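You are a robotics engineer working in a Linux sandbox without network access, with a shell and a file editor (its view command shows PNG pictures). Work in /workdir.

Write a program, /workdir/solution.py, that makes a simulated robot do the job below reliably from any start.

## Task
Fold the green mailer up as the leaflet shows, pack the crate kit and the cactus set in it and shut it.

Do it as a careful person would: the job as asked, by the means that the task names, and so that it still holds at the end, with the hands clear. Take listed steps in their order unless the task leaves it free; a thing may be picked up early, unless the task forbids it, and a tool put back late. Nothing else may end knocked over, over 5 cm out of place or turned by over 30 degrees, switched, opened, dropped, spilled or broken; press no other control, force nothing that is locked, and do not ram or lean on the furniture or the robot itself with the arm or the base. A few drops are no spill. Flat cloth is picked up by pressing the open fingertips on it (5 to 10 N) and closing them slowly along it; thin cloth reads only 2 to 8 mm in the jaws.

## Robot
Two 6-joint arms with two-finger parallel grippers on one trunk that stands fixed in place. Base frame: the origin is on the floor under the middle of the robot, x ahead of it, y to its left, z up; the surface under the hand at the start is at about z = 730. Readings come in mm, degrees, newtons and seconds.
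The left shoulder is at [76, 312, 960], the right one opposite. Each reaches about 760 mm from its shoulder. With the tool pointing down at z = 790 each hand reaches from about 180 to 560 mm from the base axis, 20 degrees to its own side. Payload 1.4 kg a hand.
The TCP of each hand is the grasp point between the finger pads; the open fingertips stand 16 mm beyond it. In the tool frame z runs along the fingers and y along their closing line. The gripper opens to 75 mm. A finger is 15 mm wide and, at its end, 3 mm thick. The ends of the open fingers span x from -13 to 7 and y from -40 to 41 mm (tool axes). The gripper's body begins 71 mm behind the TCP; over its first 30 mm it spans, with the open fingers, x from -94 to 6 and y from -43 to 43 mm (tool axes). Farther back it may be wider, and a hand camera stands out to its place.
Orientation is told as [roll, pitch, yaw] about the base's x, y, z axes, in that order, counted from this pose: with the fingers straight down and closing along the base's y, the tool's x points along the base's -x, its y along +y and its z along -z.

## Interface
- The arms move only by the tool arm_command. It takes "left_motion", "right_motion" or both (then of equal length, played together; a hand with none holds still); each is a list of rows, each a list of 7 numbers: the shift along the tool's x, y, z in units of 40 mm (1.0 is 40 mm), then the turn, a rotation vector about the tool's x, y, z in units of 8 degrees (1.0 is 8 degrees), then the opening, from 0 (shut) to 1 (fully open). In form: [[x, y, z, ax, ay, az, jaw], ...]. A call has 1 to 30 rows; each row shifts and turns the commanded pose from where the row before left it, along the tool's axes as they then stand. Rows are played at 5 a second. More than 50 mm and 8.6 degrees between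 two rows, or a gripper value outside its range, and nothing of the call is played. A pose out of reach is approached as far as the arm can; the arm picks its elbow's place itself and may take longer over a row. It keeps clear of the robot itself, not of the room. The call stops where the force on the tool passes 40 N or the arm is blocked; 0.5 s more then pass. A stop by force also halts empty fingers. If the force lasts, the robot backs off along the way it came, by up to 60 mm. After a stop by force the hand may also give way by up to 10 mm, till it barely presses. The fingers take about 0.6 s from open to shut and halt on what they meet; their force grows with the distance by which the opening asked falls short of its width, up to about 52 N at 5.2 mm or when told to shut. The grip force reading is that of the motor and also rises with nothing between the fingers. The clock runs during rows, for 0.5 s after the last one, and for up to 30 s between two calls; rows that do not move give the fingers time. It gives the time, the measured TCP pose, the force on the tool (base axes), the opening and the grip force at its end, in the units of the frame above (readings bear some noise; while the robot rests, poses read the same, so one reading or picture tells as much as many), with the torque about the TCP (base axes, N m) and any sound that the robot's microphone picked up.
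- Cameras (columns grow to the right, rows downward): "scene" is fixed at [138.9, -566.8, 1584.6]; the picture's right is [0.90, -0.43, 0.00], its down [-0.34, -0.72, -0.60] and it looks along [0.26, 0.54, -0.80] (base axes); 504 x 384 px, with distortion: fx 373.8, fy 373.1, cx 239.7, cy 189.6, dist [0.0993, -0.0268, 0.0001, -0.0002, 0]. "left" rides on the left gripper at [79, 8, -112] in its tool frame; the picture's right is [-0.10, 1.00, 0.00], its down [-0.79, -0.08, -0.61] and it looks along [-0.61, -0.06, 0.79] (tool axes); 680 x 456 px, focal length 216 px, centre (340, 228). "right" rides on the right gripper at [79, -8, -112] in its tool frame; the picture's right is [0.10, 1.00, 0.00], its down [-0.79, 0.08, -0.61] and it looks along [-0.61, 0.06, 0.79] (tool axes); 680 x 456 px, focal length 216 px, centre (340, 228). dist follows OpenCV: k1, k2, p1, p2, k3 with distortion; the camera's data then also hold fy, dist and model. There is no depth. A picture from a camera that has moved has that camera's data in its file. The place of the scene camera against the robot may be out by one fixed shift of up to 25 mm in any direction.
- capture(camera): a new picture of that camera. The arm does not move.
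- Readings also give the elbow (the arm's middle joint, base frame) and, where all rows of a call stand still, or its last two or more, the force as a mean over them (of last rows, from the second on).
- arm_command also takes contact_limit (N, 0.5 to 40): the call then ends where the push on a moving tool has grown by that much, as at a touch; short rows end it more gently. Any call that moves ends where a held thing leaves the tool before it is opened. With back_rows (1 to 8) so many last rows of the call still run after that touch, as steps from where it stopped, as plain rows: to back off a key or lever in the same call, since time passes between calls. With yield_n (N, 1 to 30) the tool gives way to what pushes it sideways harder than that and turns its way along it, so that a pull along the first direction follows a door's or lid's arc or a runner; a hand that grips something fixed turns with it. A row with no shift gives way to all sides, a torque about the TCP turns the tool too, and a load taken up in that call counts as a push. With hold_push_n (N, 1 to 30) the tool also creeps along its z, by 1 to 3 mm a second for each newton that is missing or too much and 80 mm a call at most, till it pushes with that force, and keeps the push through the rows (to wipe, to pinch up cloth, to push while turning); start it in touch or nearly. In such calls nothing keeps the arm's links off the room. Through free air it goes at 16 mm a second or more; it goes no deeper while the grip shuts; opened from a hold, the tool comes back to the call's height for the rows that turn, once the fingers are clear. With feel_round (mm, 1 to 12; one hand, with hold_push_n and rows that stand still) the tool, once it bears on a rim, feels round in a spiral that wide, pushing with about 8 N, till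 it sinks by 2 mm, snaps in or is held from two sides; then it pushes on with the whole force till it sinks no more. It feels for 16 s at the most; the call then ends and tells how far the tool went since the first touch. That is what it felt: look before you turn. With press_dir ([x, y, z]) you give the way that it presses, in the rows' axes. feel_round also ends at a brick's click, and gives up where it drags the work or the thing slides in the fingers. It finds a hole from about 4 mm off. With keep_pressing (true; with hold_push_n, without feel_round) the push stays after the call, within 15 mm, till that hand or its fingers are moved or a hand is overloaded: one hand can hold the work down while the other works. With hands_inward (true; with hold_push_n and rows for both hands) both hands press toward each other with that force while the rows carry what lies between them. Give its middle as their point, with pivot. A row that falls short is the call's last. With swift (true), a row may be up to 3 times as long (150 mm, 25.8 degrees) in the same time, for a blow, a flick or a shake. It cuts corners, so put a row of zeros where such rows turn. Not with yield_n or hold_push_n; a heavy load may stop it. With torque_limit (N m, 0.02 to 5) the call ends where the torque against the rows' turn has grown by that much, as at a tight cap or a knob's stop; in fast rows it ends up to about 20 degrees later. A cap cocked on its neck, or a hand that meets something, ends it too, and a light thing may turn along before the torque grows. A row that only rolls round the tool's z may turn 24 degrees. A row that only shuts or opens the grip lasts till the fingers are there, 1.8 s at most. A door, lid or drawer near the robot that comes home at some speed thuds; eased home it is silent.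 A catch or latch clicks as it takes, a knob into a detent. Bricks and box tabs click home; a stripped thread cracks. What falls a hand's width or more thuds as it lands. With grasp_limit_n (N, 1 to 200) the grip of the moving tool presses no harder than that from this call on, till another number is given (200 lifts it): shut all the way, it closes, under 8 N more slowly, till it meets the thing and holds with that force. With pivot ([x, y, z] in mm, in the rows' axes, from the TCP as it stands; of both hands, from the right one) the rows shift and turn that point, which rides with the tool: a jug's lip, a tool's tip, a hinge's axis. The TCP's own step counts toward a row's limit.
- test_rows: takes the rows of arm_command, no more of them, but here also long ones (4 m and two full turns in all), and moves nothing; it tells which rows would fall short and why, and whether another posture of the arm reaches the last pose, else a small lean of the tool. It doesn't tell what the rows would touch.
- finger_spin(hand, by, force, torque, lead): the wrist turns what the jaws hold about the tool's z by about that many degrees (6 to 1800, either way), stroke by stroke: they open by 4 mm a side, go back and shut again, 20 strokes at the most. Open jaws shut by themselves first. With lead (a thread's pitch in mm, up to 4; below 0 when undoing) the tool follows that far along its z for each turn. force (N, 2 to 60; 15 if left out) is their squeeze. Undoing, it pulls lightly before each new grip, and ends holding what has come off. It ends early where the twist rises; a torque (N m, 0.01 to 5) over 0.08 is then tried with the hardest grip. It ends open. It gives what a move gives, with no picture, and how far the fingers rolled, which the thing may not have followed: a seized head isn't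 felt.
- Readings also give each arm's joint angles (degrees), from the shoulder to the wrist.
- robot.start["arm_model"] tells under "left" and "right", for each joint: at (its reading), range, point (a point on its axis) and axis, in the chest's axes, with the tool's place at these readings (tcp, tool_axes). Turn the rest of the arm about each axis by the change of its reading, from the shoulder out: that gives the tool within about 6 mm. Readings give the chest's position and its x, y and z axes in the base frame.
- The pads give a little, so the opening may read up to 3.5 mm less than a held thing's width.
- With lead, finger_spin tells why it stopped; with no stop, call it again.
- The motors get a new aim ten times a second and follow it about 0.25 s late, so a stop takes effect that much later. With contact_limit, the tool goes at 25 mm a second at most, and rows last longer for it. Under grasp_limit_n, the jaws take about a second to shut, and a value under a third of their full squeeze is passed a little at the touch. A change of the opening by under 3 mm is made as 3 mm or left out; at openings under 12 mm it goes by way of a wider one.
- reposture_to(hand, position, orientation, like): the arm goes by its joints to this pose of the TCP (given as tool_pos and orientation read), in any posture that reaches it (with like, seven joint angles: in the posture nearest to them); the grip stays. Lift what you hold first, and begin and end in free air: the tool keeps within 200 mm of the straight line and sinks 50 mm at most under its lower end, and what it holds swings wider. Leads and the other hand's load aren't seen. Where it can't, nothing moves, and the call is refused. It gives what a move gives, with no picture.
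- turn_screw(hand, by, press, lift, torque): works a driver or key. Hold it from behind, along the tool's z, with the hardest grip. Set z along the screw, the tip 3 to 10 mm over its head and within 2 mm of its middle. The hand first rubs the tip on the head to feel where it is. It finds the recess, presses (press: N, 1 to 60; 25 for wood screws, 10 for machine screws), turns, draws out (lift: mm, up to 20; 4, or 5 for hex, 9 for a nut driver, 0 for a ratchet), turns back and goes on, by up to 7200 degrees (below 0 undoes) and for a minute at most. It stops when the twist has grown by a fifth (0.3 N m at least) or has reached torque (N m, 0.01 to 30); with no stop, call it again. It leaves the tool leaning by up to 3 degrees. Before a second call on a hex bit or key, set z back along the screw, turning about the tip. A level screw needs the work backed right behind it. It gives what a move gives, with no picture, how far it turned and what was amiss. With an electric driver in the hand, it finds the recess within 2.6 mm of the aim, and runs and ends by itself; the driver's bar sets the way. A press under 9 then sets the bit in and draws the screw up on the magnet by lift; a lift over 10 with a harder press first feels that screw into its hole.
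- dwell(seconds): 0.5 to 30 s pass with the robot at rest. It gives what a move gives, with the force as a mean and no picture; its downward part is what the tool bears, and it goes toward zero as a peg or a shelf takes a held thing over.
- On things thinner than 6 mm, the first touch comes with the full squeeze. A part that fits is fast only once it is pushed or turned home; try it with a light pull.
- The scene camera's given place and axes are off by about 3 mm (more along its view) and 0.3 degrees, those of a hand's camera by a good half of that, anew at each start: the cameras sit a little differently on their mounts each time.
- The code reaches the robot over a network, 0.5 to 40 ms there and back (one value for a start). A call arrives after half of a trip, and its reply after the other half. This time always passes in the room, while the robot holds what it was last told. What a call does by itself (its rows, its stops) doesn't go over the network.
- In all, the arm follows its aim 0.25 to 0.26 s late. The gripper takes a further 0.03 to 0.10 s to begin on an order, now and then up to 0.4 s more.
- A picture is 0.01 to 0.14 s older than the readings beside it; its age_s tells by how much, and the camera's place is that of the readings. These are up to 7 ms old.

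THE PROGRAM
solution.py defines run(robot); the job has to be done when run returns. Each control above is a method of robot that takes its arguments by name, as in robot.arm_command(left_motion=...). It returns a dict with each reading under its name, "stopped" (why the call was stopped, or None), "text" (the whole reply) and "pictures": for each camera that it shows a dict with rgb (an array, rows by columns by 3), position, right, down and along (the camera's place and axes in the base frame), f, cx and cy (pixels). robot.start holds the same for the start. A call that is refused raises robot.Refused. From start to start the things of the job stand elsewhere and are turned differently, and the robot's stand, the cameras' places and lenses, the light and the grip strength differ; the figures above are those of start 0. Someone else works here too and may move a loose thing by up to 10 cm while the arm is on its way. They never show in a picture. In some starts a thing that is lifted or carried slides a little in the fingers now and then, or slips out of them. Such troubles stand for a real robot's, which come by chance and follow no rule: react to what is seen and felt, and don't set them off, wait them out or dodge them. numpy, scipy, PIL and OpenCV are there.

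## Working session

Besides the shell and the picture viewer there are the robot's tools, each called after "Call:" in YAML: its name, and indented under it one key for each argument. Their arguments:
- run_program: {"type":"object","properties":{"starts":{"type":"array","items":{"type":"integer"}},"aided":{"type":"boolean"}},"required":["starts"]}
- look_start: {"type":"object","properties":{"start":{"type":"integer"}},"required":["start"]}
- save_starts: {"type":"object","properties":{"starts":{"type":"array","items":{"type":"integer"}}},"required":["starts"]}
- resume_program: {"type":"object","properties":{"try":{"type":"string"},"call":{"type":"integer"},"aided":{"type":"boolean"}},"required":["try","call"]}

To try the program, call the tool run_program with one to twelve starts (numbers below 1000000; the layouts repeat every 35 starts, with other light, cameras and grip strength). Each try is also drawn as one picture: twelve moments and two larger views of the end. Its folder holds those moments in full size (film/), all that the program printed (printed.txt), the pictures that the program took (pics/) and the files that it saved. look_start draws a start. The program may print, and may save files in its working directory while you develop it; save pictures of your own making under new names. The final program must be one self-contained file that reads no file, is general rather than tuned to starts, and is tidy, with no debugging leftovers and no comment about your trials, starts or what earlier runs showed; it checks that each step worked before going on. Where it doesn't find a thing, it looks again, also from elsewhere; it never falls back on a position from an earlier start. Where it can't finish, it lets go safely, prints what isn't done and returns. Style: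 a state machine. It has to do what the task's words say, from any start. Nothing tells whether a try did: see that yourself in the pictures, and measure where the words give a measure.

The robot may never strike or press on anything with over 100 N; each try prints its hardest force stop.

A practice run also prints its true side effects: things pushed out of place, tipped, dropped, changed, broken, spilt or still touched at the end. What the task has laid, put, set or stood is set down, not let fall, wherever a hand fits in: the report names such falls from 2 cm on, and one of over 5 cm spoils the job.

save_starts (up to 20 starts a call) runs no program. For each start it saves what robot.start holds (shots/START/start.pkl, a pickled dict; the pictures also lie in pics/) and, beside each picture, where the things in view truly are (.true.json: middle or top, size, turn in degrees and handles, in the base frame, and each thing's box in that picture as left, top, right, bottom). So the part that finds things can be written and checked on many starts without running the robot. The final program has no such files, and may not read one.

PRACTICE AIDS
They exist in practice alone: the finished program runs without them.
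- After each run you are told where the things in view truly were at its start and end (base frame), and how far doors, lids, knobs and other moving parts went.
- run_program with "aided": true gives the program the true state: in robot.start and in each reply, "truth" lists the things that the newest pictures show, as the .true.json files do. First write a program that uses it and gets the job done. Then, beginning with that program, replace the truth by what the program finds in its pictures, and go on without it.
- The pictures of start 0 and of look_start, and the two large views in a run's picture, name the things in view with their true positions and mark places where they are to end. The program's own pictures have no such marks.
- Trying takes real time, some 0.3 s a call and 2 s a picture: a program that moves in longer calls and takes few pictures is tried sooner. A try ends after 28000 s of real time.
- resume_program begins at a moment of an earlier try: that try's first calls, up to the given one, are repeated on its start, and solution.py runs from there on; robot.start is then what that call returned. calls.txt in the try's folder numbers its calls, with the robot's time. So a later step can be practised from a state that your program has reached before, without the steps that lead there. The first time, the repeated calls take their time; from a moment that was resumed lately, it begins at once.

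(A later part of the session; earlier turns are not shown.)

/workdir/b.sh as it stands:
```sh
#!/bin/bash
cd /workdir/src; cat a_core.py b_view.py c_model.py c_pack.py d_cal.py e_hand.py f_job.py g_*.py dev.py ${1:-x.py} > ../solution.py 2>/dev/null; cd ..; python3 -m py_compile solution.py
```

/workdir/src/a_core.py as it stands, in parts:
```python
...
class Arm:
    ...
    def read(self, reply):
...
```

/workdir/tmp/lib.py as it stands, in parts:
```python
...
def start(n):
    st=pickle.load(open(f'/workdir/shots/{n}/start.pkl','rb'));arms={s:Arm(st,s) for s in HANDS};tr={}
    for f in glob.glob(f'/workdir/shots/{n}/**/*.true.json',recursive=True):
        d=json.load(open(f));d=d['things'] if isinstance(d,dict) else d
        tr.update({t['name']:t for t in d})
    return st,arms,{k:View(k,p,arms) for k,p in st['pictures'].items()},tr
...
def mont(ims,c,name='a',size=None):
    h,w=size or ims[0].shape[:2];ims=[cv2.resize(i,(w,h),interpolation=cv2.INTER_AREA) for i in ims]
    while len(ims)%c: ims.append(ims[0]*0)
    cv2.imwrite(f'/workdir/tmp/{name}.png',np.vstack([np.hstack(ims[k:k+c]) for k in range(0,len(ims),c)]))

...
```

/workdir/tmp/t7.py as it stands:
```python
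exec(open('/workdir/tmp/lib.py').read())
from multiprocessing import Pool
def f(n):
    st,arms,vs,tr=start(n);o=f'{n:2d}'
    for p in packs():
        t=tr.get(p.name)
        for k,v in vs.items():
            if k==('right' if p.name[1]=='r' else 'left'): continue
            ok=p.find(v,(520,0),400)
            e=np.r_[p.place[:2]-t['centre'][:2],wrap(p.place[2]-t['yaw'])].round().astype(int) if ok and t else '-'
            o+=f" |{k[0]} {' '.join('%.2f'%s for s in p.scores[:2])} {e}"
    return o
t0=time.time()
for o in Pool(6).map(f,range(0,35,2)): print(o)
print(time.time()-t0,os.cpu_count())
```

```bash
cd /workdir && cat src/c_model.py src/d_cal.py src/e_hand.py
```

```text
# ---------------------------------------------------------------- the mailer
# Box axes: u along the long side, v toward the lid, w up; the origin lies under the middle of the base.
CARD = 3.0
HALF_U, HALF_V = 83.2, 48.6  # the base's creases
EAR_U, WING_U = 80.0, 72.0
TOP_U, INNER_U, END_U = 141.3, 148.1, 204.5
FRONT_V, LID_V, TUCK_V, TIP_V = 106.0, 106.7, 200.3, 252.4
SIGN = {"left": -1, "right": 1}
SURE, LIKELY = 0.68, 0.5  # shares of the outline that fit a picture
OTHER = {"left": "right", "right": "left"}


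def mirrored(half, flip):
    return half + [(u * flip[0], v * flip[1]) for u, v in half[::-1]]


def cut_pattern():
    """Each panel's parent, the way it lies from its crease, the crease's distance, and its outline."""
    tuck = [(67.5, TUCK_V), (67.5, 232.4), (64.8, 242.4), (57.5, 249.7), (47.5, TIP_V)]
    ear = [(EAR_U, 51.5), (120.5, 51.5), (124.8, 55.5), (124.8, 88), (99.5, 103), (EAR_U, 104)]
    wing = [(WING_U, 108.7), (82, 111), (92, 116.4), (100, 122.7), (109.5, 133), (121.2, 149), (121.2, 176.7),
            (WING_U, 194)]
    panels = {
        "base": (None, (0, 0), 0, mirrored([(HALF_U, -HALF_V), (HALF_U, HALF_V)], (-1, 1))),
        "front": ("base", (0, -1), HALF_V, mirrored([(EAR_U, -HALF_V), (EAR_U, -FRONT_V)], (-1, 1))),
        "back": ("base", (0, 1), HALF_V, mirrored([(EAR_U, HALF_V), (EAR_U, LID_V)], (-1, 1))),
        "lid": ("back", (0, 1), LID_V, mirrored([(WING_U, LID_V), (WING_U, TUCK_V)], (-1, 1))),
        "tuck": ("lid", (0, 1), TUCK_V, mirrored(tuck, (-1, 1))),
    }
    for side, s in SIGN.items():
        for name, parent, crease, outline in (
                ("front ear", "front", EAR_U, [(u, -v) for u, v in ear]),
                ("back ear", "back", EAR_U, ear),
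                ("wing", "lid", WING_U, wing),
                ("outer", "base", HALF_U, mirrored([(HALF_U, 49.8), (TOP_U, 49.8)], (1, -1))),
                ("top", side + " outer", TOP_U, mirrored([(TOP_U, 45.9), (INNER_U, 45.5)], (1, -1))),
                ("inner", side + " top", INNER_U, mirrored([(INNER_U, 45.5), (END_U, 42.6)], (1, -1)))):
            panels[side + " " + name] = (parent, (s, 0), crease, [(s * u, v) for u, v in outline])
    return panels


class Panel:
    """One flat piece of the blank, in the axes of the unfolded blank."""

    def __init__(self, name, parent, way, crease, outline):
        self.name, self.parent = name, parent
        self.way = vec(*way, 0)
        self.hinge, self.axis = self.way * crease + EZ * CARD / 2, np.cross(self.way, EZ)
        self.corners = np.array(outline, float)
        self.sides = np.roll(self.corners, -1, 0) - self.corners
        self.normals = np.array([unit([d[1], -d[0]]) for d in self.sides])
        self.normals *= np.sign(self.normals[0] @ (self.corners[0] - self.corners.mean(0)))
        self.offsets = (self.normals * self.corners).sum(1)

    def holds(self, uv):
        return (uv @ self.normals.T < self.offsets).all(-1)

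    def rim(self, panels):
        """Points along the outline, their outward normals, and whether the card is cut there."""
        rows = []
        for a, d, n in zip(self.corners, self.sides, self.normals):
            count = max(1, int(np.linalg.norm(d) / 4))
            rows += [[*(a + d * (k + 0.5) / count), 0, *n, 0] for k in range(count)]
        points, normals = np.array(rows)[:, :3], np.array(rows)[:, 3:]
        cut = ~np.any([p.holds((points + 0.8 * normals)[:, :2]) for p in panels], axis=0)
        plain = ~cut | (np.abs(points[:, :2]).min(1) > 12)  # all but the thumb notch and the tabs
        return points[plain], normals[plain], cut[plain]


PANELS = {name: Panel(name, *data) for name, data in cut_pattern().items()}
RIMS = {name: panel.rim(PANELS.values()) for name, panel in PANELS.items()}


def lineage(name):
    return [name] + lineage(PANELS[name].parent) if PANELS[name].parent else []


class Mailer:
    """Where the mailer lies and how far each crease is folded."""

    def __init__(self, place, angles=None):
        self.place = np.array(place, float)
        self.angle = dict(angles or {name: 0.0 for name in PANELS})

    @property
    def R(self):
        return turn(EZ, self.place[2])

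    def at(self, *uvw):
        return vec(*self.place[:2], TABLE_Z) + self.R @ vec(*uvw)

    def toward(self, *uvw):
        return self.R @ vec(*uvw)

    def local(self, point):
        return (point - self.at(0, 0, 0)) @ self.R

    def frames(self):
        out = {"base": (self.R, self.at(0, 0, 0))}
        for name, panel in PANELS.items():
            if panel.parent:
                R, p = out[panel.parent]
                fold = turn(panel.axis, self.angle[name])
                out[name] = R @ fold, p + R @ (panel.hinge - fold @ panel.hinge)
        return out

    def depth(self, frames, origin, rays, levels):
        """How far along each ray the first panel is met."""
        nearest = np.full(len(rays), np.inf)
        for name, (R, p) in frames.items():
            o, d = (origin - p) @ R, rays @ R
            for w in levels:
                t = (w - o[2]) / (d[:, 2] + 1e-12)
                met = (t > 0) & (t < nearest) & PANELS[name].holds(o[:2] + t[:, None] * d[:, :2])
                nearest[met] = t[met]
        return nearest

    def outline(self, view, names=PANELS):
        """The rim points where green should end in this picture: panel, point, pixel, normal."""
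        frames, parts = self.frames(), []
        for name in names:
            (R, p), (points, normals, cut) = frames[name], RIMS[name]
            face = CARD if (view.p - p) @ R[:, 2] > CARD / 2 else 0.0
            near, far = ((points + EZ * w) @ R.T + p for w in (face, CARD - face))
            parts.append((np.full(len(cut), list(PANELS).index(name)), near, far, normals @ R.T,
                          np.cross(normals, EZ) @ R.T, cut))
        owner, near, far, out, along, cut = (np.concatenate(x) for x in zip(*parts))
        uv = view.project(near)
        n = (view.project(near + along) - uv)[:, ::-1] * (1, -1)
        n /= np.linalg.norm(n, axis=1)[:, None] + 1e-9
        n *= np.sign(((view.project(near + out) - uv) * n).sum(1))[:, None]
        band = ((view.project(far) - uv) * n).sum(1)
        thick = ~cut & (band > 0)  # a fold's back is green as well
        near[thick], uv[thick] = far[thick], view.project(far[thick])
        z = (near - view.p) @ view.R[:, 2]
        ok = (z > 20) & (sample(view.free, uv) > 0.99)
        owner, near, uv, n, band, cut, z = (x[ok] for x in (owner, near, uv, n, band, cut, z))
        ok = self.depth(frames, view.p, view.rays(uv), [CARD / 2]) > z - 4
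        inside, close, beyond = (np.isfinite(self.depth(frames, view.p, view.rays(uv + k * n), [0.0, CARD]))
                                 for k in (-3.5, 2.0, 4.5))
        ok &= inside & ((cut & (band > 1.6)) | ~(close | beyond))
        return owner[ok], near[ok], uv[ok], n[ok]

    def matches(self, view, reach, names=PANELS):
        """Rim points with their panel, the pixels from there to the green's edge, and the way to it."""
        owner, points, uv, n = self.outline(view, names)
        off, found = view.edges(uv, n, reach)
        return owner, points, np.where(found, off, np.inf), n

    def fit(self, views, loose=(), shift=10.0, names=PANELS, reaches=(12, 8, 5, 3, 2)):
        """Moves the place, the `loose` creases and, slightly, the cameras until the outline lies on the
        pictures' edges; gives the share of the outline that fits."""
        loose, own = list(loose), 3 + len(loose)
        spread = np.r_[shift, shift, shift / 3, [12.0] * len(loose), np.tile([1.2] * 3 + [0.5] * 3, len(views))]
        first = np.r_[self.place, [self.angle[k] for k in loose], np.zeros(6 * len(views))]
        moves = np.array([[k in lineage(name) for k in loose] for name in PANELS], bool)
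        x = np.r_[first[:own], np.ravel([view.nudge for view in views])]
        for reach in reaches:
            frames, rows, errors = self.frames(), [], []
            for number, view in enumerate(views):
                owner, points, off, n = self.matches(view, reach, names)
                pulls = [EX, EY, np.cross(EZ, points - self.at(0, 0, 0)) * np.radians(1)]
                for i, k in enumerate(loose):
                    (R, p), panel = frames[k], PANELS[k]
                    pulls.append(np.cross(R @ panel.axis, points - R @ panel.hinge - p)
                                 * np.radians(1) * moves[owner, i, None])
                pulls += [-EX, -EY, -EZ] + [np.cross(a, view.p - points) * np.radians(1) for a in (EX, EY, EZ)]
                uv, jac = view.project(points), np.zeros((len(n), len(x)))
                jac[:, np.r_[:own, own + 6 * number + np.arange(6)]] = np.column_stack(
                    [((view.project(points + d) - uv) * n).sum(1) for d in pulls])
                rows.append(jac)
                errors.append(off)
            off = np.concatenate(errors)
            jac, err, step = np.vstack(rows)[np.isfinite(off)], off[np.isfinite(off)], np.zeros(len(x))
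            for _ in range(6):
                weight = 0.2 / (1 + ((err - jac @ step) / max(0.7, reach / 4)) ** 2)
                normal = jac.T @ (jac * weight[:, None]) + np.diag(spread ** -2.0)
                step = np.linalg.solve(normal, jac.T @ (err * weight) + (first - x) / spread ** 2)
            x = x + step
            self.place = x[:3].copy()
            self.angle.update(zip(loose, x[3:]))
            for view, nudge in zip(views, x[own:].reshape(-1, 6)):
                view.mend(nudge)
        return (np.abs(err - jac @ step) < 1.5).sum() / max(len(off), 40)

    def scan(self, views, name, low, high):
        """Tries one crease's angles; keeps the best and gives how many rim points speak for it."""
        names = [k for k in PANELS if name in lineage(k)]
        angles, scores = np.arange(low, high + 0.1, 2.0 if len(names) > 2 else 3.0), []
        for angle in angles:
            self.angle[name] = angle
            off = np.concatenate([self.matches(view, 4, names)[2] for view in views])
            scores.append((1.75 * np.exp(-off ** 2 / 8) - 0.75).sum())
        self.angle[name] = angles[np.argmax(scores)]
        return max(scores)

    def track(self, views, ranges, shift):
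        """Finds the place and the creases that lie somewhere in their ranges; gives the share that fits."""
        steady = [k for k in PANELS if not set(lineage(k)) & set(ranges)]
        for names in (steady, PANELS):
            self.fit(views, (), shift, names)
            for name, span in ranges.items():
                self.scan(views, name, *span)
        return self.fit(views, ranges, shift, reaches=(4, 3, 2))

    def cover(self, views, places):
        """For each place: how well the mailer's shape covers green and leaves the rest free."""
        own = Mailer((0, 0, 0), self.angle).frames()
        grid = np.mgrid[-208:209:13, -104:254:13].reshape(2, -1).T + 0.1
        body = np.vstack([np.pad(grid[PANELS[name].holds(grid)], ((0, 0), (0, 1))) @ R.T + p + R[:, 2] * CARD / 2
                          for name, (R, p) in own.items()])
        c, s = np.cos(np.radians(places[:, 2:])), np.sin(np.radians(places[:, 2:]))
        points = np.stack([places[:, :1] + c * body[:, 0] - s * body[:, 1],
                           places[:, 1:2] + s * body[:, 0] + c * body[:, 1], 0 * c + body[:, 2]], -1)
        return sum(sample(np.clip((view.green - GREEN) * 40, -1, 1) * view.free, view.project(points)).mean(1)
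                   for view in views)

    def search(self, views, span, spin):
        """Looks for the mailer within `span` mm and `spin` degrees of its last place."""
        step = max(span / 12, 4.0)
        while step > 2:
            ks, turns = np.arange(-span, span + 1, step), np.arange(-spin, spin + 0.1, step / 2)
            places = self.place + np.stack(np.meshgrid(ks, ks, turns), -1).reshape(-1, 3)
            scores = np.concatenate([self.cover(views, part) for part in np.array_split(places, len(places) // 2000 + 1)])
            self.place = places[scores.argmax()]
            span, spin, step = step * 1.5, step * 0.75, step / 2.5
        return scores.max()

    def locate(self, views, ranges, shift):
        """Tracks the mailer, searching ever wider while the outline does not fit; gives the share that fits."""
        guesses = [{name: angle} for name in list(ranges)[:1] for angle in np.linspace(*ranges[name], 6)] or [{}]
        best = (-1.0, None)
        for span, guess in [(0, {})] + [(span, guess) for span in (40, 110) for guess in guesses]:
            trial = Mailer(self.place, {**self.angle, **guess})
            for view in views:
                view.mend(np.zeros(6))
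            if span:
                trial.search(views, span, span / 4)
            share = trial.track(views, ranges, 10 if span else shift)
            if share > best[0] + 0.02:
                best = share, trial
            if share > SURE:
                break
        if best[0] > LIKELY:
            self.place, self.angle = best[1].place, best[1].angle
        return best[0]


# ---------------------------------------------------------------- calibration on the flat blank
def lock_on(view, box, shift=50.0, tilt=10.0):
    """Moves the view's camera until the outline fits; gives the matched points in the box's axes."""
    first_R, first_p = view.R, view.p
    x, spread = np.zeros(6), np.repeat([shift, np.radians(tilt)], 3)
    for reach in (20, 12, 6, 3, 2):
        _, points, off, n = box.matches(view, reach)
        found = np.isfinite(off)
        points, n = points[found], n[found]
        target = view.project(points) + off[found, None] * n
        if len(points) < 30:
            return None

        def misfit(y):
            err = ((view.project(points, rotv(y[3:]) @ first_R, first_p + y[:3]) - target) * n).sum(1)
            return np.r_[err, y / spread]

        fit = least_squares(misfit, x, loss="cauchy", f_scale=max(0.5, reach / 5), x_scale=spread, max_nfev=12)
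        x = fit.x
        view.R, view.p = rotv(x[3:]) @ first_R, first_p + x[:3]
    good = np.abs(fit.fun[:-6]) < 1.0
    if good.sum() < max(40, 0.5 * len(off)):
        return None
    return box.local(points[good]), target[good], n[good]


def calibrate(arms, shots, touches, place):
    """Fits both arms and the blank's place to pictures and touches; gives the place and the misfit in pixels."""
    part = {"left": slice(0, 24), "right": slice(24, 48)}

    def misfit(x):
        out = [(x[:48] - np.tile(CAL_MEAN, 2)) / np.tile(CAL_SPREAD, 2)]
        box = Mailer(x[48:])
        for side, q, way, height in touches:
            tcp, tool = arms[side].fk(q + arms[side].slack(q, way, x[part[side]]))
            out.append([(tcp[2] + TIP * tool[2, 2] - height) / 0.4])
        for view, (points, target, n) in shots:
            uv = view.project(points @ box.R.T + box.at(0, 0, 0), *view.placed(x[part[view.name]]))
            out.append(((uv - target) * n).sum(1) * 4 / np.sqrt(len(n)))
        return np.concatenate(out)

    fit = least_squares(misfit, np.r_[arms["left"].cal, arms["right"].cal, place],
                        x_scale=np.r_[np.tile(CAL_SPREAD, 2), np.ones(3)], max_nfev=8)
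    for side in HANDS:
        arms[side].cal = fit.x[part[side]]
    return fit.x[48:], np.sqrt((fit.fun[48 + len(touches):] ** 2).sum() / len(shots)) / 4


# ---------------------------------------------------------------- a hand at work on the mailer
OPEN = 75.0
NO_PUSH = (0, 0, 0)


def lean(pitch=0.0, roll=0.0, spin=0.0):
    """Tool axes in a hand's own box axes: the body leans to the front by pitch and outward by roll;
    spin takes the camera from the front to the outside."""
    return turn(EY, roll) @ turn(EX, pitch) @ turn(EZ, spin) @ tool_frame(-EZ, -EY)


def heel(R):
    """How far a fingertip's lowest corner lies under its middle."""
    return 6.0 * abs(R[2, 0]) + 3.0 * abs(R[2, 1])


def bear(R, force):
    """A push on the table that leans a little the way the fingers point, which the wrist bears more stiffly."""
    return force * vec(0.4 * R[0, 2], 0.4 * R[1, 2], -1)


class Hand:
    """Moves one arm in the mailer's axes, with u counted toward the arm's own side."""

    def __init__(self, rig, side, box):
        self.rig, self.side, self.box = rig, side, box
        self.arm = rig.arm[side]
        self.flip = vec(SIGN[side], 1, 1)
        self.R, self.gap = lean(), OPEN

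    def to(self, spot=None, R=None, gap=None, push=None, finger=0, shut=False, **how):
        """A waypoint for the fingertips' middle, or for the outer (1) or inner (-1) finger's pad."""
        self.R = self.R if R is None else R
        self.gap = self.gap if gap is None else gap
        way = Way(jaw=0.0 if shut else None if gap is None else min(1.0, gap / OPEN), **how)
        if spot is not None:
            way.tip = self.box.at(*(self.flip * (spot + self.R[:, 1] * finger * self.gap / 2)))
            way.R = self.box.R @ (self.flip[:, None] * self.R * vec(1, self.flip[0], 1))
        if push is not None:
            way.push = np.r_[self.box.toward(*(self.flip * push)), -self.flip[0] * finger * self.gap / 2]
        return way

    def on(self, name, u, v, off=0.0, angles=()):
        """A point `off` mm outside a panel's outer face, and the way into that face; u, v as on the flat blank."""
        R, p = Mailer((0, 0, 0), {**self.box.angle, **dict(angles)}).frames()[name]
        return self.flip * (R @ (self.flip * (u, v, -off)) + p - TABLE_Z * EZ), self.flip * R[:, 2]

    def go(self, *ways, **options):
        self.rig.go(self.side, *ways, **options)

    def where(self, finger=0):
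        tip, R = self.arm.pose()
        return self.flip * self.box.local(tip - R[:, 1] * self.flip[0] * finger * self.arm.gap / 2)

    def axes(self):
        """The tool's true axes, in the hand's own box axes."""
        return self.flip[:, None] * (self.box.R.T @ self.arm.pose()[1]) * vec(1, self.flip[0], 1)

    def trace(self, ways, step=2):
        """Follows waypoints under load, leaning harder where the tool stays behind."""
        arm = self.arm
        for k in range(0, len(ways), step):
            self.go(*ways[k:k + step])
            most = np.degrees(vec(3.0, 3.0, 3.0, 1.2, 1.0, 0.4) / GAIN)
            arm.trim = np.clip(arm.trim + 0.6 * (arm.q_aim - arm.q), -most, most)

    def follow(self, ways, within=5.0, tries=3):
        """Goes from waypoint to waypoint under load, each till it is reached; tells how far off the last one it is."""
        for way in ways:
            for _ in range(tries):
                self.trace([way])
                off = np.linalg.norm(self.arm.pose()[0] - way.tip)
                if off < within:
                    break
        return off

    def ease(self):
        """Stops pushing."""
        self.arm.trim = np.zeros(6)
        self.go(self.to(push=NO_PUSH, rows=2))

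    def rise(self, height):
        """Stops pushing and goes straight up to this height, if it is lower."""
        self.arm.trim = np.zeros(6)
        tip = self.arm.aim()[0]
        top = vec(*tip[:2], max(tip[2], TABLE_Z + height))
        return [Way(push=NO_PUSH, rows=2 if self.arm.push.any() else 1), Way(top, speed=15)]

    def back(self, distance):
        """A waypoint straight back along the fingers from where the hand is aimed."""
        tip, R = self.arm.aim()
        return Way(tip - distance * R[:, 2], speed=15)

    def travel(self, spot, R, gap, height, finger=0):
        """Waypoints up to a height, across, and to a place in free air."""
        over = self.to(vec(spot[0], spot[1], max(height, spot[2])), R, gap, finger=finger)
        over.joints = np.linalg.norm(over.tip - self.arm.aim()[0]) > 150
        return self.rise(height) + [over, self.to(spot, finger=finger, speed=15)]

    def press(self, u, v, R, gap, force, height=40):
        """Presses the card on the table."""
        w = CARD + heel(R)
        self.go(*self.travel(vec(u, v, w + 12), R, gap, height), self.to(vec(u, v, w), speed=5),
                self.to(push=bear(R, force), rows=3))

    def park(self, height=120):
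        home = Way(vec(270, self.arm.sign * 380, 900), DOWN, joints=True)
        if np.linalg.norm(self.arm.aim()[0] - home.tip) > 30:
            self.go(*self.rise(height), home, free=True)

    def peel(self, crease, way, length, R, top, press):
        """Raises a flat flap: one finger stands by its crease, the other pinches its edge, and the hand rolls."""
        way, inset = vec(*way, 0), 9.0
        axis, span = np.cross(way, EZ), length + inset
        foot = 1 if R[:, 1] @ way > 0 else -1
        pivot = vec(*crease, CARD + heel(R)) - inset * way
        level = turn(axis, -1 - np.degrees(CARD / span)) @ R
        push = bear(R, press) - 0.3 * press * way
        self.go(*self.travel(pivot + 6 * EZ, level, span + 6, 40, foot), free=True)
        self.rig.settle(self.side)
        self.go(self.to(pivot, finger=foot, speed=4), self.to(push=bear(R, press), finger=0.6 * foot, rows=3))
        self.go(self.to(pivot, gap=span, finger=foot, shut=True), self.to(push=push, finger=0.6 * foot, rows=6),
                grasp_limit_n=0.38 * press)
        rep("pinch %.1f" % self.rig.reply[self.side + "_grasp_force"], self, finger=foot)
        ways = []
        for angle in np.linspace(0, top, 7):
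            chord = vec(inset + length * cos(angle), length * sin(angle))
            rolled = turn(axis, np.degrees(np.arctan2(*chord[::-1]))) @ level
            ways.append(self.to(pivot + EZ * 2 * sin(angle), rolled, np.hypot(*chord), push, foot, shut=True, speed=10))
        self.go(*ways)
        rep("rolled", self, finger=foot)
        held = self.arm.gap > span - 16
        if held:
            self.rig.wait(4)
        self.go(self.to(push=bear(R, press), finger=foot, gap=min(OPEN, span + 8)), self.to(rows=3), self.to(push=NO_PUSH, rows=3),
                self.to(pivot + 45 * EZ, turn(axis, 0.5 * top) @ R, finger=foot, speed=15), grasp_limit_n=200)
        return held
```

```bash
cd /workdir && cat src/f_job.py src/g_*.py src/dev.py
```

```text
# ---------------------------------------------------------------- the job
# Calibration views: shift from the blank's middle (ahead, to the own side, up), then roll, pitch and spin.
VIEWS = [(0, 110, 110, 0, -20, -60), (-20, 40, 60, 15, -20, -20), (0, -30, 70, -20, -25, 20),
         (20, 20, 110, 0, -5, 60), (70, 60, 60, 25, -25, 50), (-50, 130, 50, -25, 0, 0), (40, 120, 130, 20, -35, -40)]
MIDDLE = (0, 60, 0)


class Job:
    def __init__(self, robot):
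        self.rig = Rig(robot)
        self.box = Mailer((420, 0, 0))
        self.left, self.right = (Hand(self.rig, side, self.box) for side in HANDS)

    def pair(self, side):
        """The hand on that side, and the other one."""
        return (self.left, self.right) if side == "left" else (self.right, self.left)

    def find(self):
        homes = {side: [Way(vec(270, arm.sign * 380, 900), DOWN, jaw=0, joints=True)] for side, arm in self.rig.arm.items()}
        self.rig.move(**homes, free=True)
        view = self.rig.look("scene")
        self.box.search([view], 250, 180)
        if self.box.fit([view]) < 0.5:
            raise Trouble("the blank is not in sight")

    def calibrate(self):
        shots, touches = [], []
        for hand in (self.left, self.right):
            arm, s = hand.arm, hand.arm.sign
            for dx, dy, dz, roll, pitch, spin in VIEWS:
                tip = self.box.at(0, 0, dz) + vec(dx, s * dy, 0)
                bearing = np.degrees(np.arctan2(*(tip - arm.points[0])[1::-1]))
                tools = [from_rpy(0, pitch - more, bearing) @ DOWN @ turn(EX, s * roll) @ turn(EZ, s * spin) @ DOWN
                         for more in range(0, 50, 5)]
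                tools = [R for R in tools if arm.reach(tip, R) > 8]
                if not tools:
                    continue
                hand.go(Way(tip, tools[0], joints=True), free=True)
                view, seen = self.rig.look(hand.side), Mailer(self.box.place)
                seen.search([view], 60, 12)
                matches = lock_on(view, seen)
                if matches:
                    shots.append((view, matches))
            self.box.place = calibrate(self.rig.arm, shots, touches, self.box.place)[0]
            for ahead, aside, yaw in ((0, 40, 60), (-10, 110, 0)):
                spot, R = self.card_near(self.box.at(0, 0, 0) + vec(ahead, s * aside, 0)), from_rpy(0, 0, -s * yaw)
                hand.go(Way(spot + 30 * EZ, R, joints=True), Way(spot - 10 * EZ, speed=8))
                touches.append((hand.side, arm.q.copy(), arm.way.copy(), TABLE_Z + CARD - 0.25 * arm.force[2]))
                hand.go(Way(spot + 30 * EZ))
            hand.park(60)
        self.box.place, misfit = calibrate(self.rig.arm, shots, touches, self.box.place)
        note("calibrated", len(shots), misfit, self.box.place)
        view = self.rig.look("scene")
        R, p = view.R, view.p
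        seen = Mailer(self.box.place)
        seen.search([view], 60, 6)
        seen.fit([view])
        view.p = p + self.box.at(0, 0, 0) - seen.at(0, 0, 0)
        if lock_on(view, self.box, shift=15, tilt=1.5):
            self.rig.scene_mend = view.R @ R.T, view.p - p

    def card_near(self, point):
        """The nearest place that is well inside the flat blank."""
        u, v, _ = self.box.local(point)
        spots = [self.box.at(np.clip(u, -180, 180), np.clip(v, -25, 25), 0),
                 self.box.at(np.clip(u, -55, 55), np.clip(v, -80, 220), 0)]
        return min(spots, key=lambda p: np.linalg.norm(p - point))

    def observe(self, cameras, ranges=(), shift=10.0):
        """Takes pictures and finds the mailer's place and the creases named in `ranges`."""
        views = [self.rig.look(name) for name in cameras]
        note("before", views=views, job=self, quiet=True)
        share = self.box.locate(views, dict(ranges), shift)
        note("seen", "".join(c[0] for c in cameras), share, job=self, ranges=ranges)
        return share

    def stroke(self, strokes, gap, press, jaw_yaw=None):
        """Of several paths on the table, slides the fingertips along the one that a hand reaches best."""
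        choices = []
        for path in strokes:
            for hand in (self.left, self.right):
                for yaw in range(-45, 46, 45):
                    for pitch in (-30, -20, -10, 0, 10):
                        R = from_rpy(0, pitch, yaw)
                        margin = min(hand.arm.reach(p, R) for p in (path[0], path[-1]))
                        cost = 0.1 * abs(pitch) + 0.02 * abs(yaw) + 0.02 * abs(path[0][0] - 330) - 0.01 * hand.arm.sign * path[0][1]
                        choices.append((min(margin, 15) - cost, len(choices), hand, R, path))
        _, _, hand, R, path = max(choices)
        path = [p + EZ * heel(R) for p in path]
        (self.left if hand is self.right else self.right).park()
        push = np.r_[unit(path[-1] - path[0])[:2] * 0.35 * press, -press]
        hand.go(*hand.rise(40), Way(path[0] + 40 * EZ, R, jaw=gap / OPEN, joints=True), Way(path[0], speed=10),
                Way(push=(0, 0, -press), rows=3), *[Way(p, push=push, speed=8) for p in path[1:]], Way(rows=1))
        here = np.r_[hand.arm.pose()[0][:2], path[-1][2]]
        hand.go(Way(here, push=(0, 0, -0.7 * press), rows=2), Way(push=NO_PUSH, rows=2), Way(here + 110 * EZ, speed=20), free=True)
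        return hand

    def drag(self, shift):
        """Drags the blank under two fingertips, which slip a little."""
        shift = np.r_[shift, 0] * min(1.1, 90 / np.linalg.norm(shift))
        first = self.box.at(0, 10, CARD) - shift / 4
        hand = self.stroke([[first, first + shift]], 70, 12)
        self.box.place = self.box.place + shift * 0.75
        return hand

    def swing(self, spin):
        """Turns the blank by pushing the long edge of a side wall."""
        box, strokes, s = self.box, [], np.sign(spin)
        for end in (-1, 1):
            centre, spot = box.at(-80 * end, 45, 0), box.at(182 * end, -51 * end * s, 0)
            strokes.append([centre + turn(EZ, t) @ (spot - centre) for t in np.linspace(-2.5 * s, spin, 5)])
        hand = self.stroke(strokes, 0, 4)
        box.place = box.place + vec(0, 0, spin)
        return hand

    def bring(self, goal):
        """Slides the flat blank to a place, turning it about its middle."""
        for _ in range(30):
            spin = wrap(goal[2] - self.box.place[2])
            shift = (Mailer(goal).at(*MIDDLE) - self.box.at(*MIDDLE))[:2]
            if np.linalg.norm(shift) > (30 if abs(spin) > 3 else 10):
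                hand = self.drag(shift)
            elif abs(spin) > 3:
                hand = self.swing(np.clip(spin, -24, 24))
            else:
                return
            view = self.rig.look(hand.side)
            self.box.search([view], 48, 12)
            note("moved", self.box.fit([view]), views=[view], job=self)
        raise Trouble("the blank does not slide into place")

    def fold_front(self):
        actor, holder, box = self.right, self.left, self.box
        R = lean(0, 25, 90)
        holder.park()
        actor.go(*actor.travel(vec(60, -80, 50), R, OPEN, 60), free=True)
        self.observe(["right"])
        actor.peel((58, -HALF_V), (0, -1), FRONT_V - HALF_V, R, 48, 19)
        box.angle["front"] = 14
        self.observe(["right"], {"front": (0, 40)})
        save("peeled", self)
        self.flip_front()

    def flip_front(self):
        actor, holder, box = self.right, self.left, self.box
        R = lean(8, 28, 90)
        holder.press(60, 24, lean(3), OPEN, 24)

        def contact(angle):
            out, over = vec(0, -cos(angle), sin(angle)), vec(0, sin(angle), cos(angle))
            hinge = vec(60, -HALF_V, CARD / 2)
            if angle < 80:
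                spot = hinge + 57.5 * out - 15 * EZ + vec(0, 2, 0)
                spot[2] = max(spot[2], heel(R) + 0.5)
            else:
                spot = hinge + 43 * out - 1.5 * over - EZ * heel(R) * cos(angle)
            return spot, 3.6 * over - out * np.interp(angle, (30, 60), (5, 0))

        first = box.angle["front"]
        spot, push = contact(first)
        actor.go(*actor.travel(spot + vec(0, -7, 0), R, OPEN, 45, -1), actor.to(spot, finger=-1, speed=4),
                 actor.to(push=vec(0, 5, 0), finger=-1, rows=2))
        rep("at edge", actor, holder, finger=-1)
        actor.go(*[actor.to(spot, R, push=push, finger=-1, speed=8)
                   for spot, push in map(contact, (25, 35, 45, 55, 65, 80, 95, 110, 125, 140, 150, 163))])
        self.rig.wait(15)
        rep("held", actor, holder, finger=-1)
        box.angle["front"] = 85
        actor.go(*[actor.to(contact(t)[0], push=NO_PUSH, finger=-1, speed=12) for t in (140, 120, 100, 80)],
                 actor.to(vec(60, -75, 60), finger=-1))
        actor.go(*actor.rise(100))
        holder.go(*holder.rise(100))
        self.observe(["left", "right"], {"front": (30, 100)})

    def wall_grip(self, hand, u, tip=0.0, shift=(0, 0, 0), **how):
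        """A waypoint for fingers on both faces of the front wall, which leans out by `tip` more than at rest."""
        slant = 90 - self.box.angle["front"] + tip
        return hand.to(vec(u, -HALF_V - 28 * sin(slant), CARD / 2 + 28 * cos(slant)) + shift,
                       turn(EX, slant) @ lean(0, 22, 90), **how)

    def take_wall(self, hand, u):
        hand.go(*hand.travel(vec(u + 15, -HALF_V - 5, 72), lean(4, 22, 90), 40, 75), self.wall_grip(hand, u, speed=10), free=True)
        self.rig.settle(hand.side, within=1.5)
        hand.go(hand.to(gap=0, rows=4), grasp_limit_n=200)
        rep("took", hand)
        if hand.arm.gap < 0.8:
            raise Trouble("the fingers missed the front wall")

    def raise_back(self):
        actor, holder, box = self.right, self.left, self.box

        def fork(rise, angle, u=72, shift=(0, 0, 0), **how):
            out, share = vec(0, cos(angle), sin(angle)), angle / 90
            hinge = vec(u, -HALF_V, CARD / 2) + 2 * HALF_V * vec(0, cos(rise), sin(rise))
            return actor.to(hinge + 115 * out + shift, tool_frame(-vec(1, -0.2 + 0.1 * share, 0.12 + 0.22 * share), -out), **how)

        up, R = vec(0, -15, 70), lean(30)
        actor.park()
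        self.take_wall(holder, 25)
        holder.go(self.wall_grip(holder, 25, 0, (0, 0, 15), speed=8), self.wall_grip(holder, 25, 29, up, speed=10))
        actor.go(*actor.rise(110), fork(0, 0, 175, up + vec(0, -20, 14), gap=OPEN, joints=True), fork(0, 0, 72, up, speed=15))
        actor.go(actor.to(gap=0, rows=4), grasp_limit_n=200)
        self.rig.move(left=[self.wall_grip(holder, 25, 17, rows=8)], right=[fork(16, 16, rows=8)])
        holder.go(holder.to(gap=36, rows=3), self.wall_grip(holder, 40, 17, (0, -10, 45), speed=12),
                  holder.to(vec(20, -25, 80), R, OPEN, speed=15), holder.to(vec(20, -3, 24), speed=12))
        self.rig.move(left=[holder.to(vec(20, -3, CARD + heel(R)), rows=6), holder.to(push=bear(R, 18), rows=3)],
                      right=[fork(0, 31, push=(0, -0.8, 1.4), rows=6), actor.to(rows=3)])
        actor.go(*[fork(0, t, shift=5 * vec(0, -sin(t), cos(t)), gap=20, push=1.8 * vec(0, -sin(t), cos(t)), speed=10)
                   for t in (45, 60, 75, 88)])
        actor.go(actor.to(gap=0, rows=4))
        self.rig.look("right"); rep("up", actor, holder)
        far = np.linalg.norm(actor.where()[1:] - (HALF_V, CARD / 2))
        box.angle["back"] = 75
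        self.rig.move(left=[holder.to(push=NO_PUSH, rows=3), holder.to(vec(30, -25, 85), speed=12), holder.to(vec(90, -40, 200), speed=25)],
                      right=[actor.to(push=NO_PUSH, rows=3)])
        actor.go(actor.to(actor.where() + vec(0, -5, 25), push=NO_PUSH, speed=10))
        out = -actor.axes()[:, 0]
        spot = (actor.where() + (140 - far) * unit(out * (0, 1, 1))) * (0, 1, 1) + 15 * EX
        self.take_lid(holder, spot, np.degrees(np.arctan2(out[2], out[1])))
        actor.go(actor.to(gap=45, push=NO_PUSH, rows=3), actor.back(90))
        actor.park()

    def take_lid(self, hand, spot, angle):
        """Grips the standing lid from above, over the tuck flap."""
        R = turn(EX, angle - 90) @ lean(0, 24, 90)
        hand.go(*hand.travel(spot - 90 * R[:, 2], R, OPEN, 200), hand.to(spot, speed=15), free=True)
        hand.go(hand.to(gap=0, rows=4))
        rep("lid", hand)
        if hand.arm.gap < 0.8:
            raise Trouble("the fingers missed the lid")

    def set_back(self, top=144):
        """Tips the gripped lid over the base, which bears on the table, until the back crease has set."""
        hand, box = self.left, self.box

        def tipped(rise, wall, load, **how):
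            lid = wall + 7 * load
            spot = vec(15, -HALF_V, CARD / 2) + sum(r * vec(0, cos(t), sin(t)) for r, t in ((97, rise), (58, wall), (82, lid)))
            return hand.to(spot, turn(EX, lid - 90) @ lean(0, 24, 90), push=(0, 0, -2.5 * load), **how)

        box.place = vec(400, 0, -90)
        hand.go(tipped(45, 98, 0, speed=10), tipped(60, 120, 0, speed=10))
        for rise, wall in ((40, 124), (20, 128), (0, 132), (0, top)):
            hand.go(tipped(rise, wall, 1, speed=8))
        self.rig.wait(15)
        self.rig.look("right"); rep("held", hand)
        box.angle["back"] = 85
        hand.go(tipped(0, 120, 0.6, speed=10), tipped(1, 100, 0.3, speed=10), tipped(1, 86, 0, speed=10))
        hand.go(hand.to(gap=50, rows=3), hand.back(85))
        hand.park()
        self.observe(["left", "right", "scene"], {"back": (50, 100), "lid": (-10, 30), "right wing": (-10, 40), "front": (70, 95)})

    def let_go(self, hand):
        hand.go(hand.to(gap=40, push=NO_PUSH, rows=3), hand.back(55))
        hand.park(100)

    def lid_grip(self, hand, wall, lift=0.0, tip=0.0, **how):
        """A waypoint for fingers on both faces of the standing lid, with the back wall at this angle."""
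        spot = hand.on("lid", 25, LID_V + 84, -CARD / 2, {"back": wall})[0]
        return hand.to(spot + lift * EZ, turn(EX, wall + tip + self.box.angle["lid"] - 90) @ lean(0, 35, 90), **how)

    def hold_lid(self, hand, wall=86):
        """Takes the standing lid from above and stands the back wall nearly upright on the table."""
        R = turn(EX, 6) @ lean(0, 35, 90)
        spot = hand.on("lid", 25, LID_V + 84, -CARD / 2)[0] + 8 * EY
        hand.go(*hand.travel(spot - 85 * R[:, 2], R, OPEN, 200), hand.to(spot, speed=15), free=True)
        hand.go(self.lid_grip(hand, wall, speed=8), hand.to(gap=0, rows=6), hand.to(push=(0, 0, -4), rows=3), grasp_limit_n=200)
        self.box.angle["back"] = wall
        rep("lid", hand)
        if hand.arm.gap < 0.8:
            raise Trouble("the fingers missed the lid")

    def leave_lid(self, hand):
        R = turn(EX, 6) @ lean(0, 35, 90)
        hand.go(hand.to(push=NO_PUSH, rows=2), hand.to(gap=OPEN, rows=3), hand.to(hand.where() - 85 * R[:, 2] + 8 * EY, R, speed=15))
        hand.park()

    def fold_ear(self, side, end):
        actor, holder = self.pair(side)
        name = "%s %s ear" % (side, end)
        if end == "back":
            self.hold_lid(holder)
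        else:
            self.take_wall(holder, 38)
            holder.go(holder.to(push=(0, 0, -6), rows=2))
        for attempt in range(4):
            self.hover(actor, {"back": (65, 95), name: (-10, 115)})
            if self.box.angle[name] > 76 or attempt == 3:
                break
            self.push_ear(actor, name)
        (self.leave_lid if end == "back" else self.let_go)(holder)
        actor.park()
        if self.box.angle[name] <= 76:
            raise Trouble("the %s does not stay in" % name)

    def push_ear(self, hand, name):
        """Pushes an ear round its crease with the shut fingers, and holds it until the crease has set."""
        back = "back" in name
        top = 157 if back else 144

        def contact(angle, load=0.0, shift=(0, 0, 0), **how):
            spot, inward = hand.on(name, EAR_U + 34, 60 if back else -67, 5, {name: angle})
            R = turn(EZ, np.interp(angle, (0, 90, 150), (10, -25, -46))) @ lean(0, 52) if back else lean(0, 44, 90)
            spot[2] = 16 if back else 19
            return hand.to(spot + shift, R, 0, load * inward, **how)

        first = self.box.angle[name] - 25
        away = vec(55, 5, 30) if back else vec(20, -5, 55)
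        hand.go(*hand.rise(70), contact(first, shift=away, speed=20), contact(first, speed=12))
        for t in (*np.arange(first + 35, top - 10, 25), top):
            if hand.follow([contact(t, 1.5, speed=8)], 6, 2) > 12:
                break
        else:
            self.rig.wait(12)
        rep("%.0f" % t, hand)
        self.box.angle[name] = 0.6 * t
        hand.ease()
        hand.go(*[contact(a, speed=10) for a in np.linspace(t - 25, min(t - 30, 70), 3)],
                contact(min(t - 30, 70), shift=(40, 0, 35), speed=15))

    def hover(self, hand, ranges):
        """Looks at the mailer from over the hand's own side of it."""
        hand.go(*hand.travel(vec(175, -10, 90), lean(10, 28), 0, 90), free=True)
        return self.observe([hand.side], ranges, 10)

    def roll_side(self, side):
        """Lifts the side panel, rolls it over the ears and pinches it till its tab is in the slot."""
        actor, holder = self.pair(side)
        outer, top, inner = (side + part for part in (" outer", " top", " inner"))

        def under(angle, reach=108, shift=(0, 0, 0), **how):
            spot = actor.on(outer, HALF_U + reach, -3, 5, {outer: angle})[0]
            return actor.to(spot + shift, lean(28, np.interp(angle, (30, 90), (50, 40))), 0, **how)

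        def over(angle, **how):
            roll = np.interp(angle, (0, 60, 90, 120, 150), (40, 27, 25, 19, 10))
            spot, inward = actor.on(inner, INNER_U + 42, -3, np.interp(angle, (60, 130), (4, 0)),
                                    {outer: 90, top: min(angle, 90), inner: max(0, angle - 90)})
            gap = max(0.0, (np.interp(angle, (0, 45, 90, 130), (80, 94, 93, 87)) - spot[0]) / cos(roll))
            return actor.to(spot, lean(28, roll), gap, inward * np.interp(angle, (90, 140), (1.5, 0)), finger=-1, **how)

        self.hold_lid(holder, 85)
        self.hover(actor, {"back": (60, 95)})
        actor.go(under(0, 150, (0, 0, 50), speed=20), free=True)
        holder.go(self.lid_grip(holder, 86, 54, 3, push=NO_PUSH, speed=8))
        self.rig.settle(holder.side, within=2)
        actor.go(under(0, 145, (0, 0, 20), speed=12), under(0, 108, (0, 0, 18), speed=10), under(0, 108, (0, 0, 46), speed=8))
        self.rig.move(**{side: [under(30, rows=8)], holder.side: [self.lid_grip(holder, 82, 8, rows=8)]})
        self.rig.settle(holder.side, within=2)
        holder.go(self.lid_grip(holder, 77, push=(0, 0, -4), rows=4))
        actor.go(*[under(t, speed=12) for t in (45, 60, 75, 88)])
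        rep("up", actor, holder)
        self.box.angle.update({outer: 80, top: 7, inner: 7, "back": 80})
        self.observe([side], {outer: (50, 95), "back": (65, 95)}, 6)
        if self.box.angle[outer] < 65:
            raise Trouble("the %s wall did not rise" % side)
        holder.go(self.lid_grip(holder, 87, push=(0, -1.5, -4), speed=4))
        actor.go(*[over(t, speed=8) for t in (15, 40, 65, 90, 110, 130, 146)])
        rep("over", actor, finger=-1)
        self.leave_lid(holder)
        clicked = self.lock_tab(actor)
        self.box.angle.update({name: 90 for name in (outer, top, inner, side + " front ear", side + " back ear")}, front=87, back=86)
        self.hover(actor, {outer: (40, 95), "back": (70, 95)})
        actor.park()
        if not clicked:
            raise Trouble("the %s tab is not in its slot" % side)

    def lock_tab(self, hand):
        """Pinches the doubled wall, its tab riding over the base, then rocks the hand to drive the tab down."""
        def pinch(w, roll, gap, **how):
            return hand.to(vec(75, -3, w), lean(28, roll), gap, finger=-1, shut=True, **how)

        heard = len(self.rig.sounds)
        for attempt in range(3):
            hand.go(hand.to(vec(53, -3, 18), lean(28, -7 - 3 * attempt), 37, NO_PUSH, finger=-1, speed=4))
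            hand.go(pinch(20, -7 - 3 * attempt, 15, rows=8), pinch(20, 0, 10, rows=4), grasp_limit_n=25)
            rep("shut", hand, finger=-1)
            if hand.arm.gap < 13:
                hand.go(hand.to(push=(0, 0, -14 - 3 * attempt), rows=3), pinch(18, -16 - 3 * attempt, 20, rows=8), pinch(18, 0, 10, rows=6))
                rep("rocked", hand, finger=-1)
            clicked = any("click" in sound for sound in self.rig.sounds[heard:])
            if clicked:
                break
        hand.go(hand.to(push=NO_PUSH, rows=2), hand.to(gap=30, rows=3), hand.to(vec(80, -25, 75), lean(28, 15), 36, speed=12),
                grasp_limit_n=200)
        return clicked


# ======================= dev helpers
import pickle, time, os, json
np.set_printoptions(precision=1,suppress=True,linewidth=200)
LOGF=None;DRY=False;JOB=None
def log(*a):
    global LOGF
    if DRY: return
    if LOGF is None: LOGF=open('log.txt','a')
    print(*[f'{x:.2f}' if isinstance(x,float) else x for x in a],file=LOGF,flush=True)
SHORT={'front wall':('F','front'),'back wall':('B','back'),'lid':('lid','lid'),'tuck flap':('tuck','tuck')}
for s_,c_ in(('left','L'),('right','R')):
    SHORT.update({s_+' '+a:(c_+b,s_+' '+c) for a,b,c in(('front ear','fe','front ear'),('back ear','be','back ear'),('outer wall','o','outer'),('wall top','t','top'),('inner wall','i','inner'),('lid wing','w','wing'))})
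class Spy:
    def __init__(s,robot,n=0):
        s.robot=robot;s.n=n;s.start=robot.start;s.Refused=robot.Refused;s.truth={};s.told={};s.last='';s.fresh={};s.t=0;s.take(robot.start)
    def take(s,r):
        s.t=r.get('t',s.t)
        if r.get('truth'):
            s.fresh={t['name']:t for t in r['truth']};s.truth.update(s.fresh)
    def __getattr__(s,k):
        f=getattr(s.robot,k)
        def g(**kw):
            old=s.fresh;r=f(**kw);s.n+=1;s.take(r)
            if k=='capture' and s.last=='capture': s.fresh={**old,**s.fresh}
            s.last=k
            if k=='arm_command':
                ex=[l[:150] for l in r['text'].split('\n') if not l.startswith(('left_','right_','chest','t:')) and 'joints allow' not in l]
                if ex: log('   #',s.n,ex)
            return r
        return g
    def now(s): return {v[1]:s.truth['green mailer '+k]['now'] for k,v in SHORT.items() if 'green mailer '+k in s.truth}
    def angles(s):
        o=' '.join(f"{v[0]}={s.fresh['green mailer '+k]['now']:.0f}" for k,v in SHORT.items() if 'green mailer '+k in s.fresh and abs(s.fresh['green mailer '+k]['now']-s.told.get(k,0))>1.5)
        s.told.update({k:s.fresh['green mailer '+k]['now'] for k,v in SHORT.items() if v[0]+'=' in o})
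        m=s.fresh.get('green mailer')
        return o+(f" |{m['centre'][0]:.0f},{m['centre'][1]:.0f},{m['yaw']:.0f}"+(f" tilt {m['tilt']}" if m['tilt'] else '') if m else '')
def reg():
    import sys,types
    m=types.ModuleType('sol');m.__dict__.update(globals());sys.modules['sol']=m
    for v in list(globals().values()):
        if isinstance(v,type) and v.__module__==__name__: v.__module__='sol'
def save(name,job):
    if DRY: return
    reg();r=job.rig.robot;job.rig.robot=None
    pickle.dump((job,r.n),open(f'ck_{name}.pkl','wb'));job.rig.robot=r
    log('CHECKPOINT',name,'call',r.n,'t',r.t)
def load(path,robot):
    global JOB
    reg();JOB,n=pickle.load(open('/workdir/runs/'+path,'rb'))
    JOB.rig.robot=Spy(robot,n);return JOB
def new(robot):
    global JOB
    JOB=Job(Spy(robot));return JOB
def note(*a,views=None,job=None,quiet=False,ranges=()):
    if DRY: return
    spy=JOB.rig.robot;t=spy.now()
    if views:
        b=job.box;reg()
        pickle.dump(([{k:x for k,x in v.__dict__.items() if k not in('green','mix','arm')} for v in views],b.place,b.angle,t),open(f'ob_{spy.n:03d}.pkl','wb'))
    if quiet: return
    if job:
        b=job.box;fr=[v for k,v in SHORT.items() if 'green mailer '+k in spy.fresh]
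        log(spy.n,*a,b.place,' '.join(f'{v[0]}~{b.angle[v[1]]:.0f}' for v in SHORT.values() if v[1] in ranges or v in fr and abs(b.angle[v[1]]-t[v[1]])>4),'::',spy.angles())
    else: log(spy.n,*a)
def rep(tag,*hs,finger=0):
    if DRY: return
    f=lambda x:'('+','.join(f'{v:.0f}' for v in x)+')'
    log(JOB.rig.robot.n,tag,*[f"{h.side[0]}:{f(h.where(finger))} e{f(h.flip*(h.box.R.T@(h.arm.pose()[0]-h.arm.aim()[0])))} F{f(h.flip*(h.box.R.T@h.arm.force))} g{h.arm.gap:.0f}" for h in hs],'::',JOB.rig.robot.angles())
def cheat(job):
    if not DRY: job.box.angle.update(job.rig.robot.now())
def guard(f):
    def run(robot):
        try: f(robot)
        except Exception as e:
            if DRY: raise
            import traceback;log('EXC',repr(e)[:200],[f'{x.name}:{x.line[:50]}' for x in traceback.extract_tb(e.__traceback__)[1:] if x.name not in('go','move','send')][-3:])
    return run
```

```bash
cd /workdir && ./b.sh; cat tmp/lib.py; OMP_NUM_THREADS=1 python3 tmp/t7.py
```

```text
import sys,types,glob
exec(open('/workdir/solution.py').read().split('@guard')[0])
exec(open('/workdir/src/dry_dev.py').read())
class Fake:
    start={};Refused=Exception
def start(n):
    st=pickle.load(open(f'/workdir/shots/{n}/start.pkl','rb'));arms={s:Arm(st,s) for s in HANDS};tr={}
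    for f in glob.glob(f'/workdir/shots/{n}/**/*.true.json',recursive=True):
        d=json.load(open(f));d=d['things'] if isinstance(d,dict) else d
        tr.update({t['name']:t for t in d})
    return st,arms,{k:View(k,p,arms) for k,p in st['pictures'].items()},tr
def ob(path):
    reg();vs,place,angle,t=pickle.load(open(glob.glob('/workdir/runs/'+path)[0],'rb'));out=[]
    for d in vs:
        v=View.__new__(View);v.nudge=np.zeros(6);v.__dict__.update(d);f=v.rgb.astype(np.float32)
        v.green=cv2.GaussianBlur((f[...,1]-f[...,0])/(f.sum(-1)+20),(0,0),0.7);v.mix=f[...,1]-.85*f[...,0];out.append(v)
    return out,Mailer(place,angle),t
def draw(v,m=None,reach=3,sc=1):
    im=(255*(v.rgb[...,::-1]/255.)**.7).astype(np.uint8);im[v.free<.5,0]=160
    im=cv2.resize(im,None,fx=sc,fy=sc)
    if m is not None:
        o,P,off,n=m.matches(v,reach)
        for p,e in zip(v.project(P),off): cv2.circle(im,tuple(int(round(x)) for x in (p+.5)*sc-.5),1,(0,255,255) if abs(e)<1.5 else (0,0,255),-1)
    return im if v.name=='scene' else im[::-1,::-1].copy()
def mont(ims,c,name='a',size=None):
    h,w=size or ims[0].shape[:2];ims=[cv2.resize(i,(w,h),interpolation=cv2.INTER_AREA) for i in ims]
    while len(ims)%c: ims.append(ims[0]*0)
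    cv2.imwrite(f'/workdir/tmp/{name}.png',np.vstack([np.hstack(ims[k:k+c]) for k in range(0,len(ims),c)]))

def job(n=0,place=(405,-10,-90)):
    f=Fake();f.start=start(n)[0];j=Job(f);j.box.place=vec(*place);return j
def rch(h,spot,R):
    w=h.to(vec(*spot),R);return round(h.arm.reach(w.tip,w.R))
 0 |s 0.79 0.60 [11 23  0] |l 0.62 0.58 - |s 0.42 0.41 - |r 0.67 0.55 -
 2 |s 0.77 0.58 [14  6  0] |l 0.64 0.59 - |s 0.68 0.49 - |r 0.50 0.48 -
 4 |s 0.76 0.60 [-2 14  1] |l 0.68 0.59 - |s 0.68 0.47 - |r 0.66 0.21 -
 6 |s 0.73 0.64 [6 2 3] |l 0.74 0.59 [-6 -2 -1] |s 0.62 0.44 - |r 0.56 0.56 -
 8 |s 0.76 0.59 [15 26  0] |l 0.78 0.64 [-10  20   3] |s 0.65 0.49 - |r 0.66 0.17 -
10 |s 0.73 0.63 [ 26 -39   1] |l 0.72 0.56 [-151  178   77] |s 0.50 0.48 - |r 0.50 0.46 -
12 |s 0.76 0.65 [ 3 10  0] |l 0.79 0.64 [ -34   -7 -179] |s 0.54 0.43 - |r 0.44 0.43 -
14 |s 0.79 0.66 [18 -7  0] |l 0.75 0.60 [-53   7 173] |s 0.56 0.55 - |r 0.54 0.48 -
16 |s 0.78 0.58 [ 0 -4  0] |l 0.66 0.62 - |s 0.54 0.54 - |r 0.48 0.44 -
18 |s 0.78 0.60 [16  7  1] |l 0.63 0.59 - |s 0.70 0.44 [16 -1  1] |r 0.65 0.46 -
20 |s 0.76 0.61 [12 -6  0] |l 0.75 0.61 [-61  31   5] |s 0.58 0.47 - |r 0.67 0.50 -
22 |s 0.79 0.70 [15  0  1] |l 0.60 0.60 - |s 0.63 0.45 - |r 0.72 0.19 [-16  13  -1]
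24 |s 0.81 0.64 [9 0 0] |l 0.67 0.67 - |s 0.73 0.45 [ 9 -2  1] |r 0.49 0.44 -
26 |s 0.61 0.61 - |l 0.61 0.60 - |s 0.65 0.43 - |r 0.54 0.47 -
28 |s 0.78 0.61 [-5  1  0] |l 0.74 0.65 [-15  12   3] |s 0.70 0.42 [-7 -2  1] |r 0.53 0.53 -
30 |s 0.78 0.58 [-3 10  0] |l 0.68 0.68 - |s 0.78 0.41 [-3  6  0] |r 0.70 0.52 -
32 |s 0.78 0.63 [ 7 11  0] |l 0.63 0.57 - |s 0.61 0.52 - |r 0.42 0.41 -
34 |s 0.79 0.61 [ 1 -7  0] |l 0.64 0.61 - |s 0.58 0.58 - |r 0.42 0.42 -
61.6728150844574 2
```

```bash
cd /workdir && cat > tmp/t8.py <<'E'
exec(open('/workdir/tmp/lib.py').read())
# rectified crops of the packs from the scene camera and hand cameras, aligned by truth + fit
ims=[]
for n in (0,10,26,6,12,22):
    st,arms,vs,tr=start(n)
    v=vs['scene'];ims.append(v.rgb[40:300,60:460,::-1])
mont(ims,3,size=(390,600))
E
python3 tmp/t8.py; ls shots | wc -l; ls runs | tail -5
```

```text
38
051_start0
052_start0
053_start0
054_start0
055_start0
```

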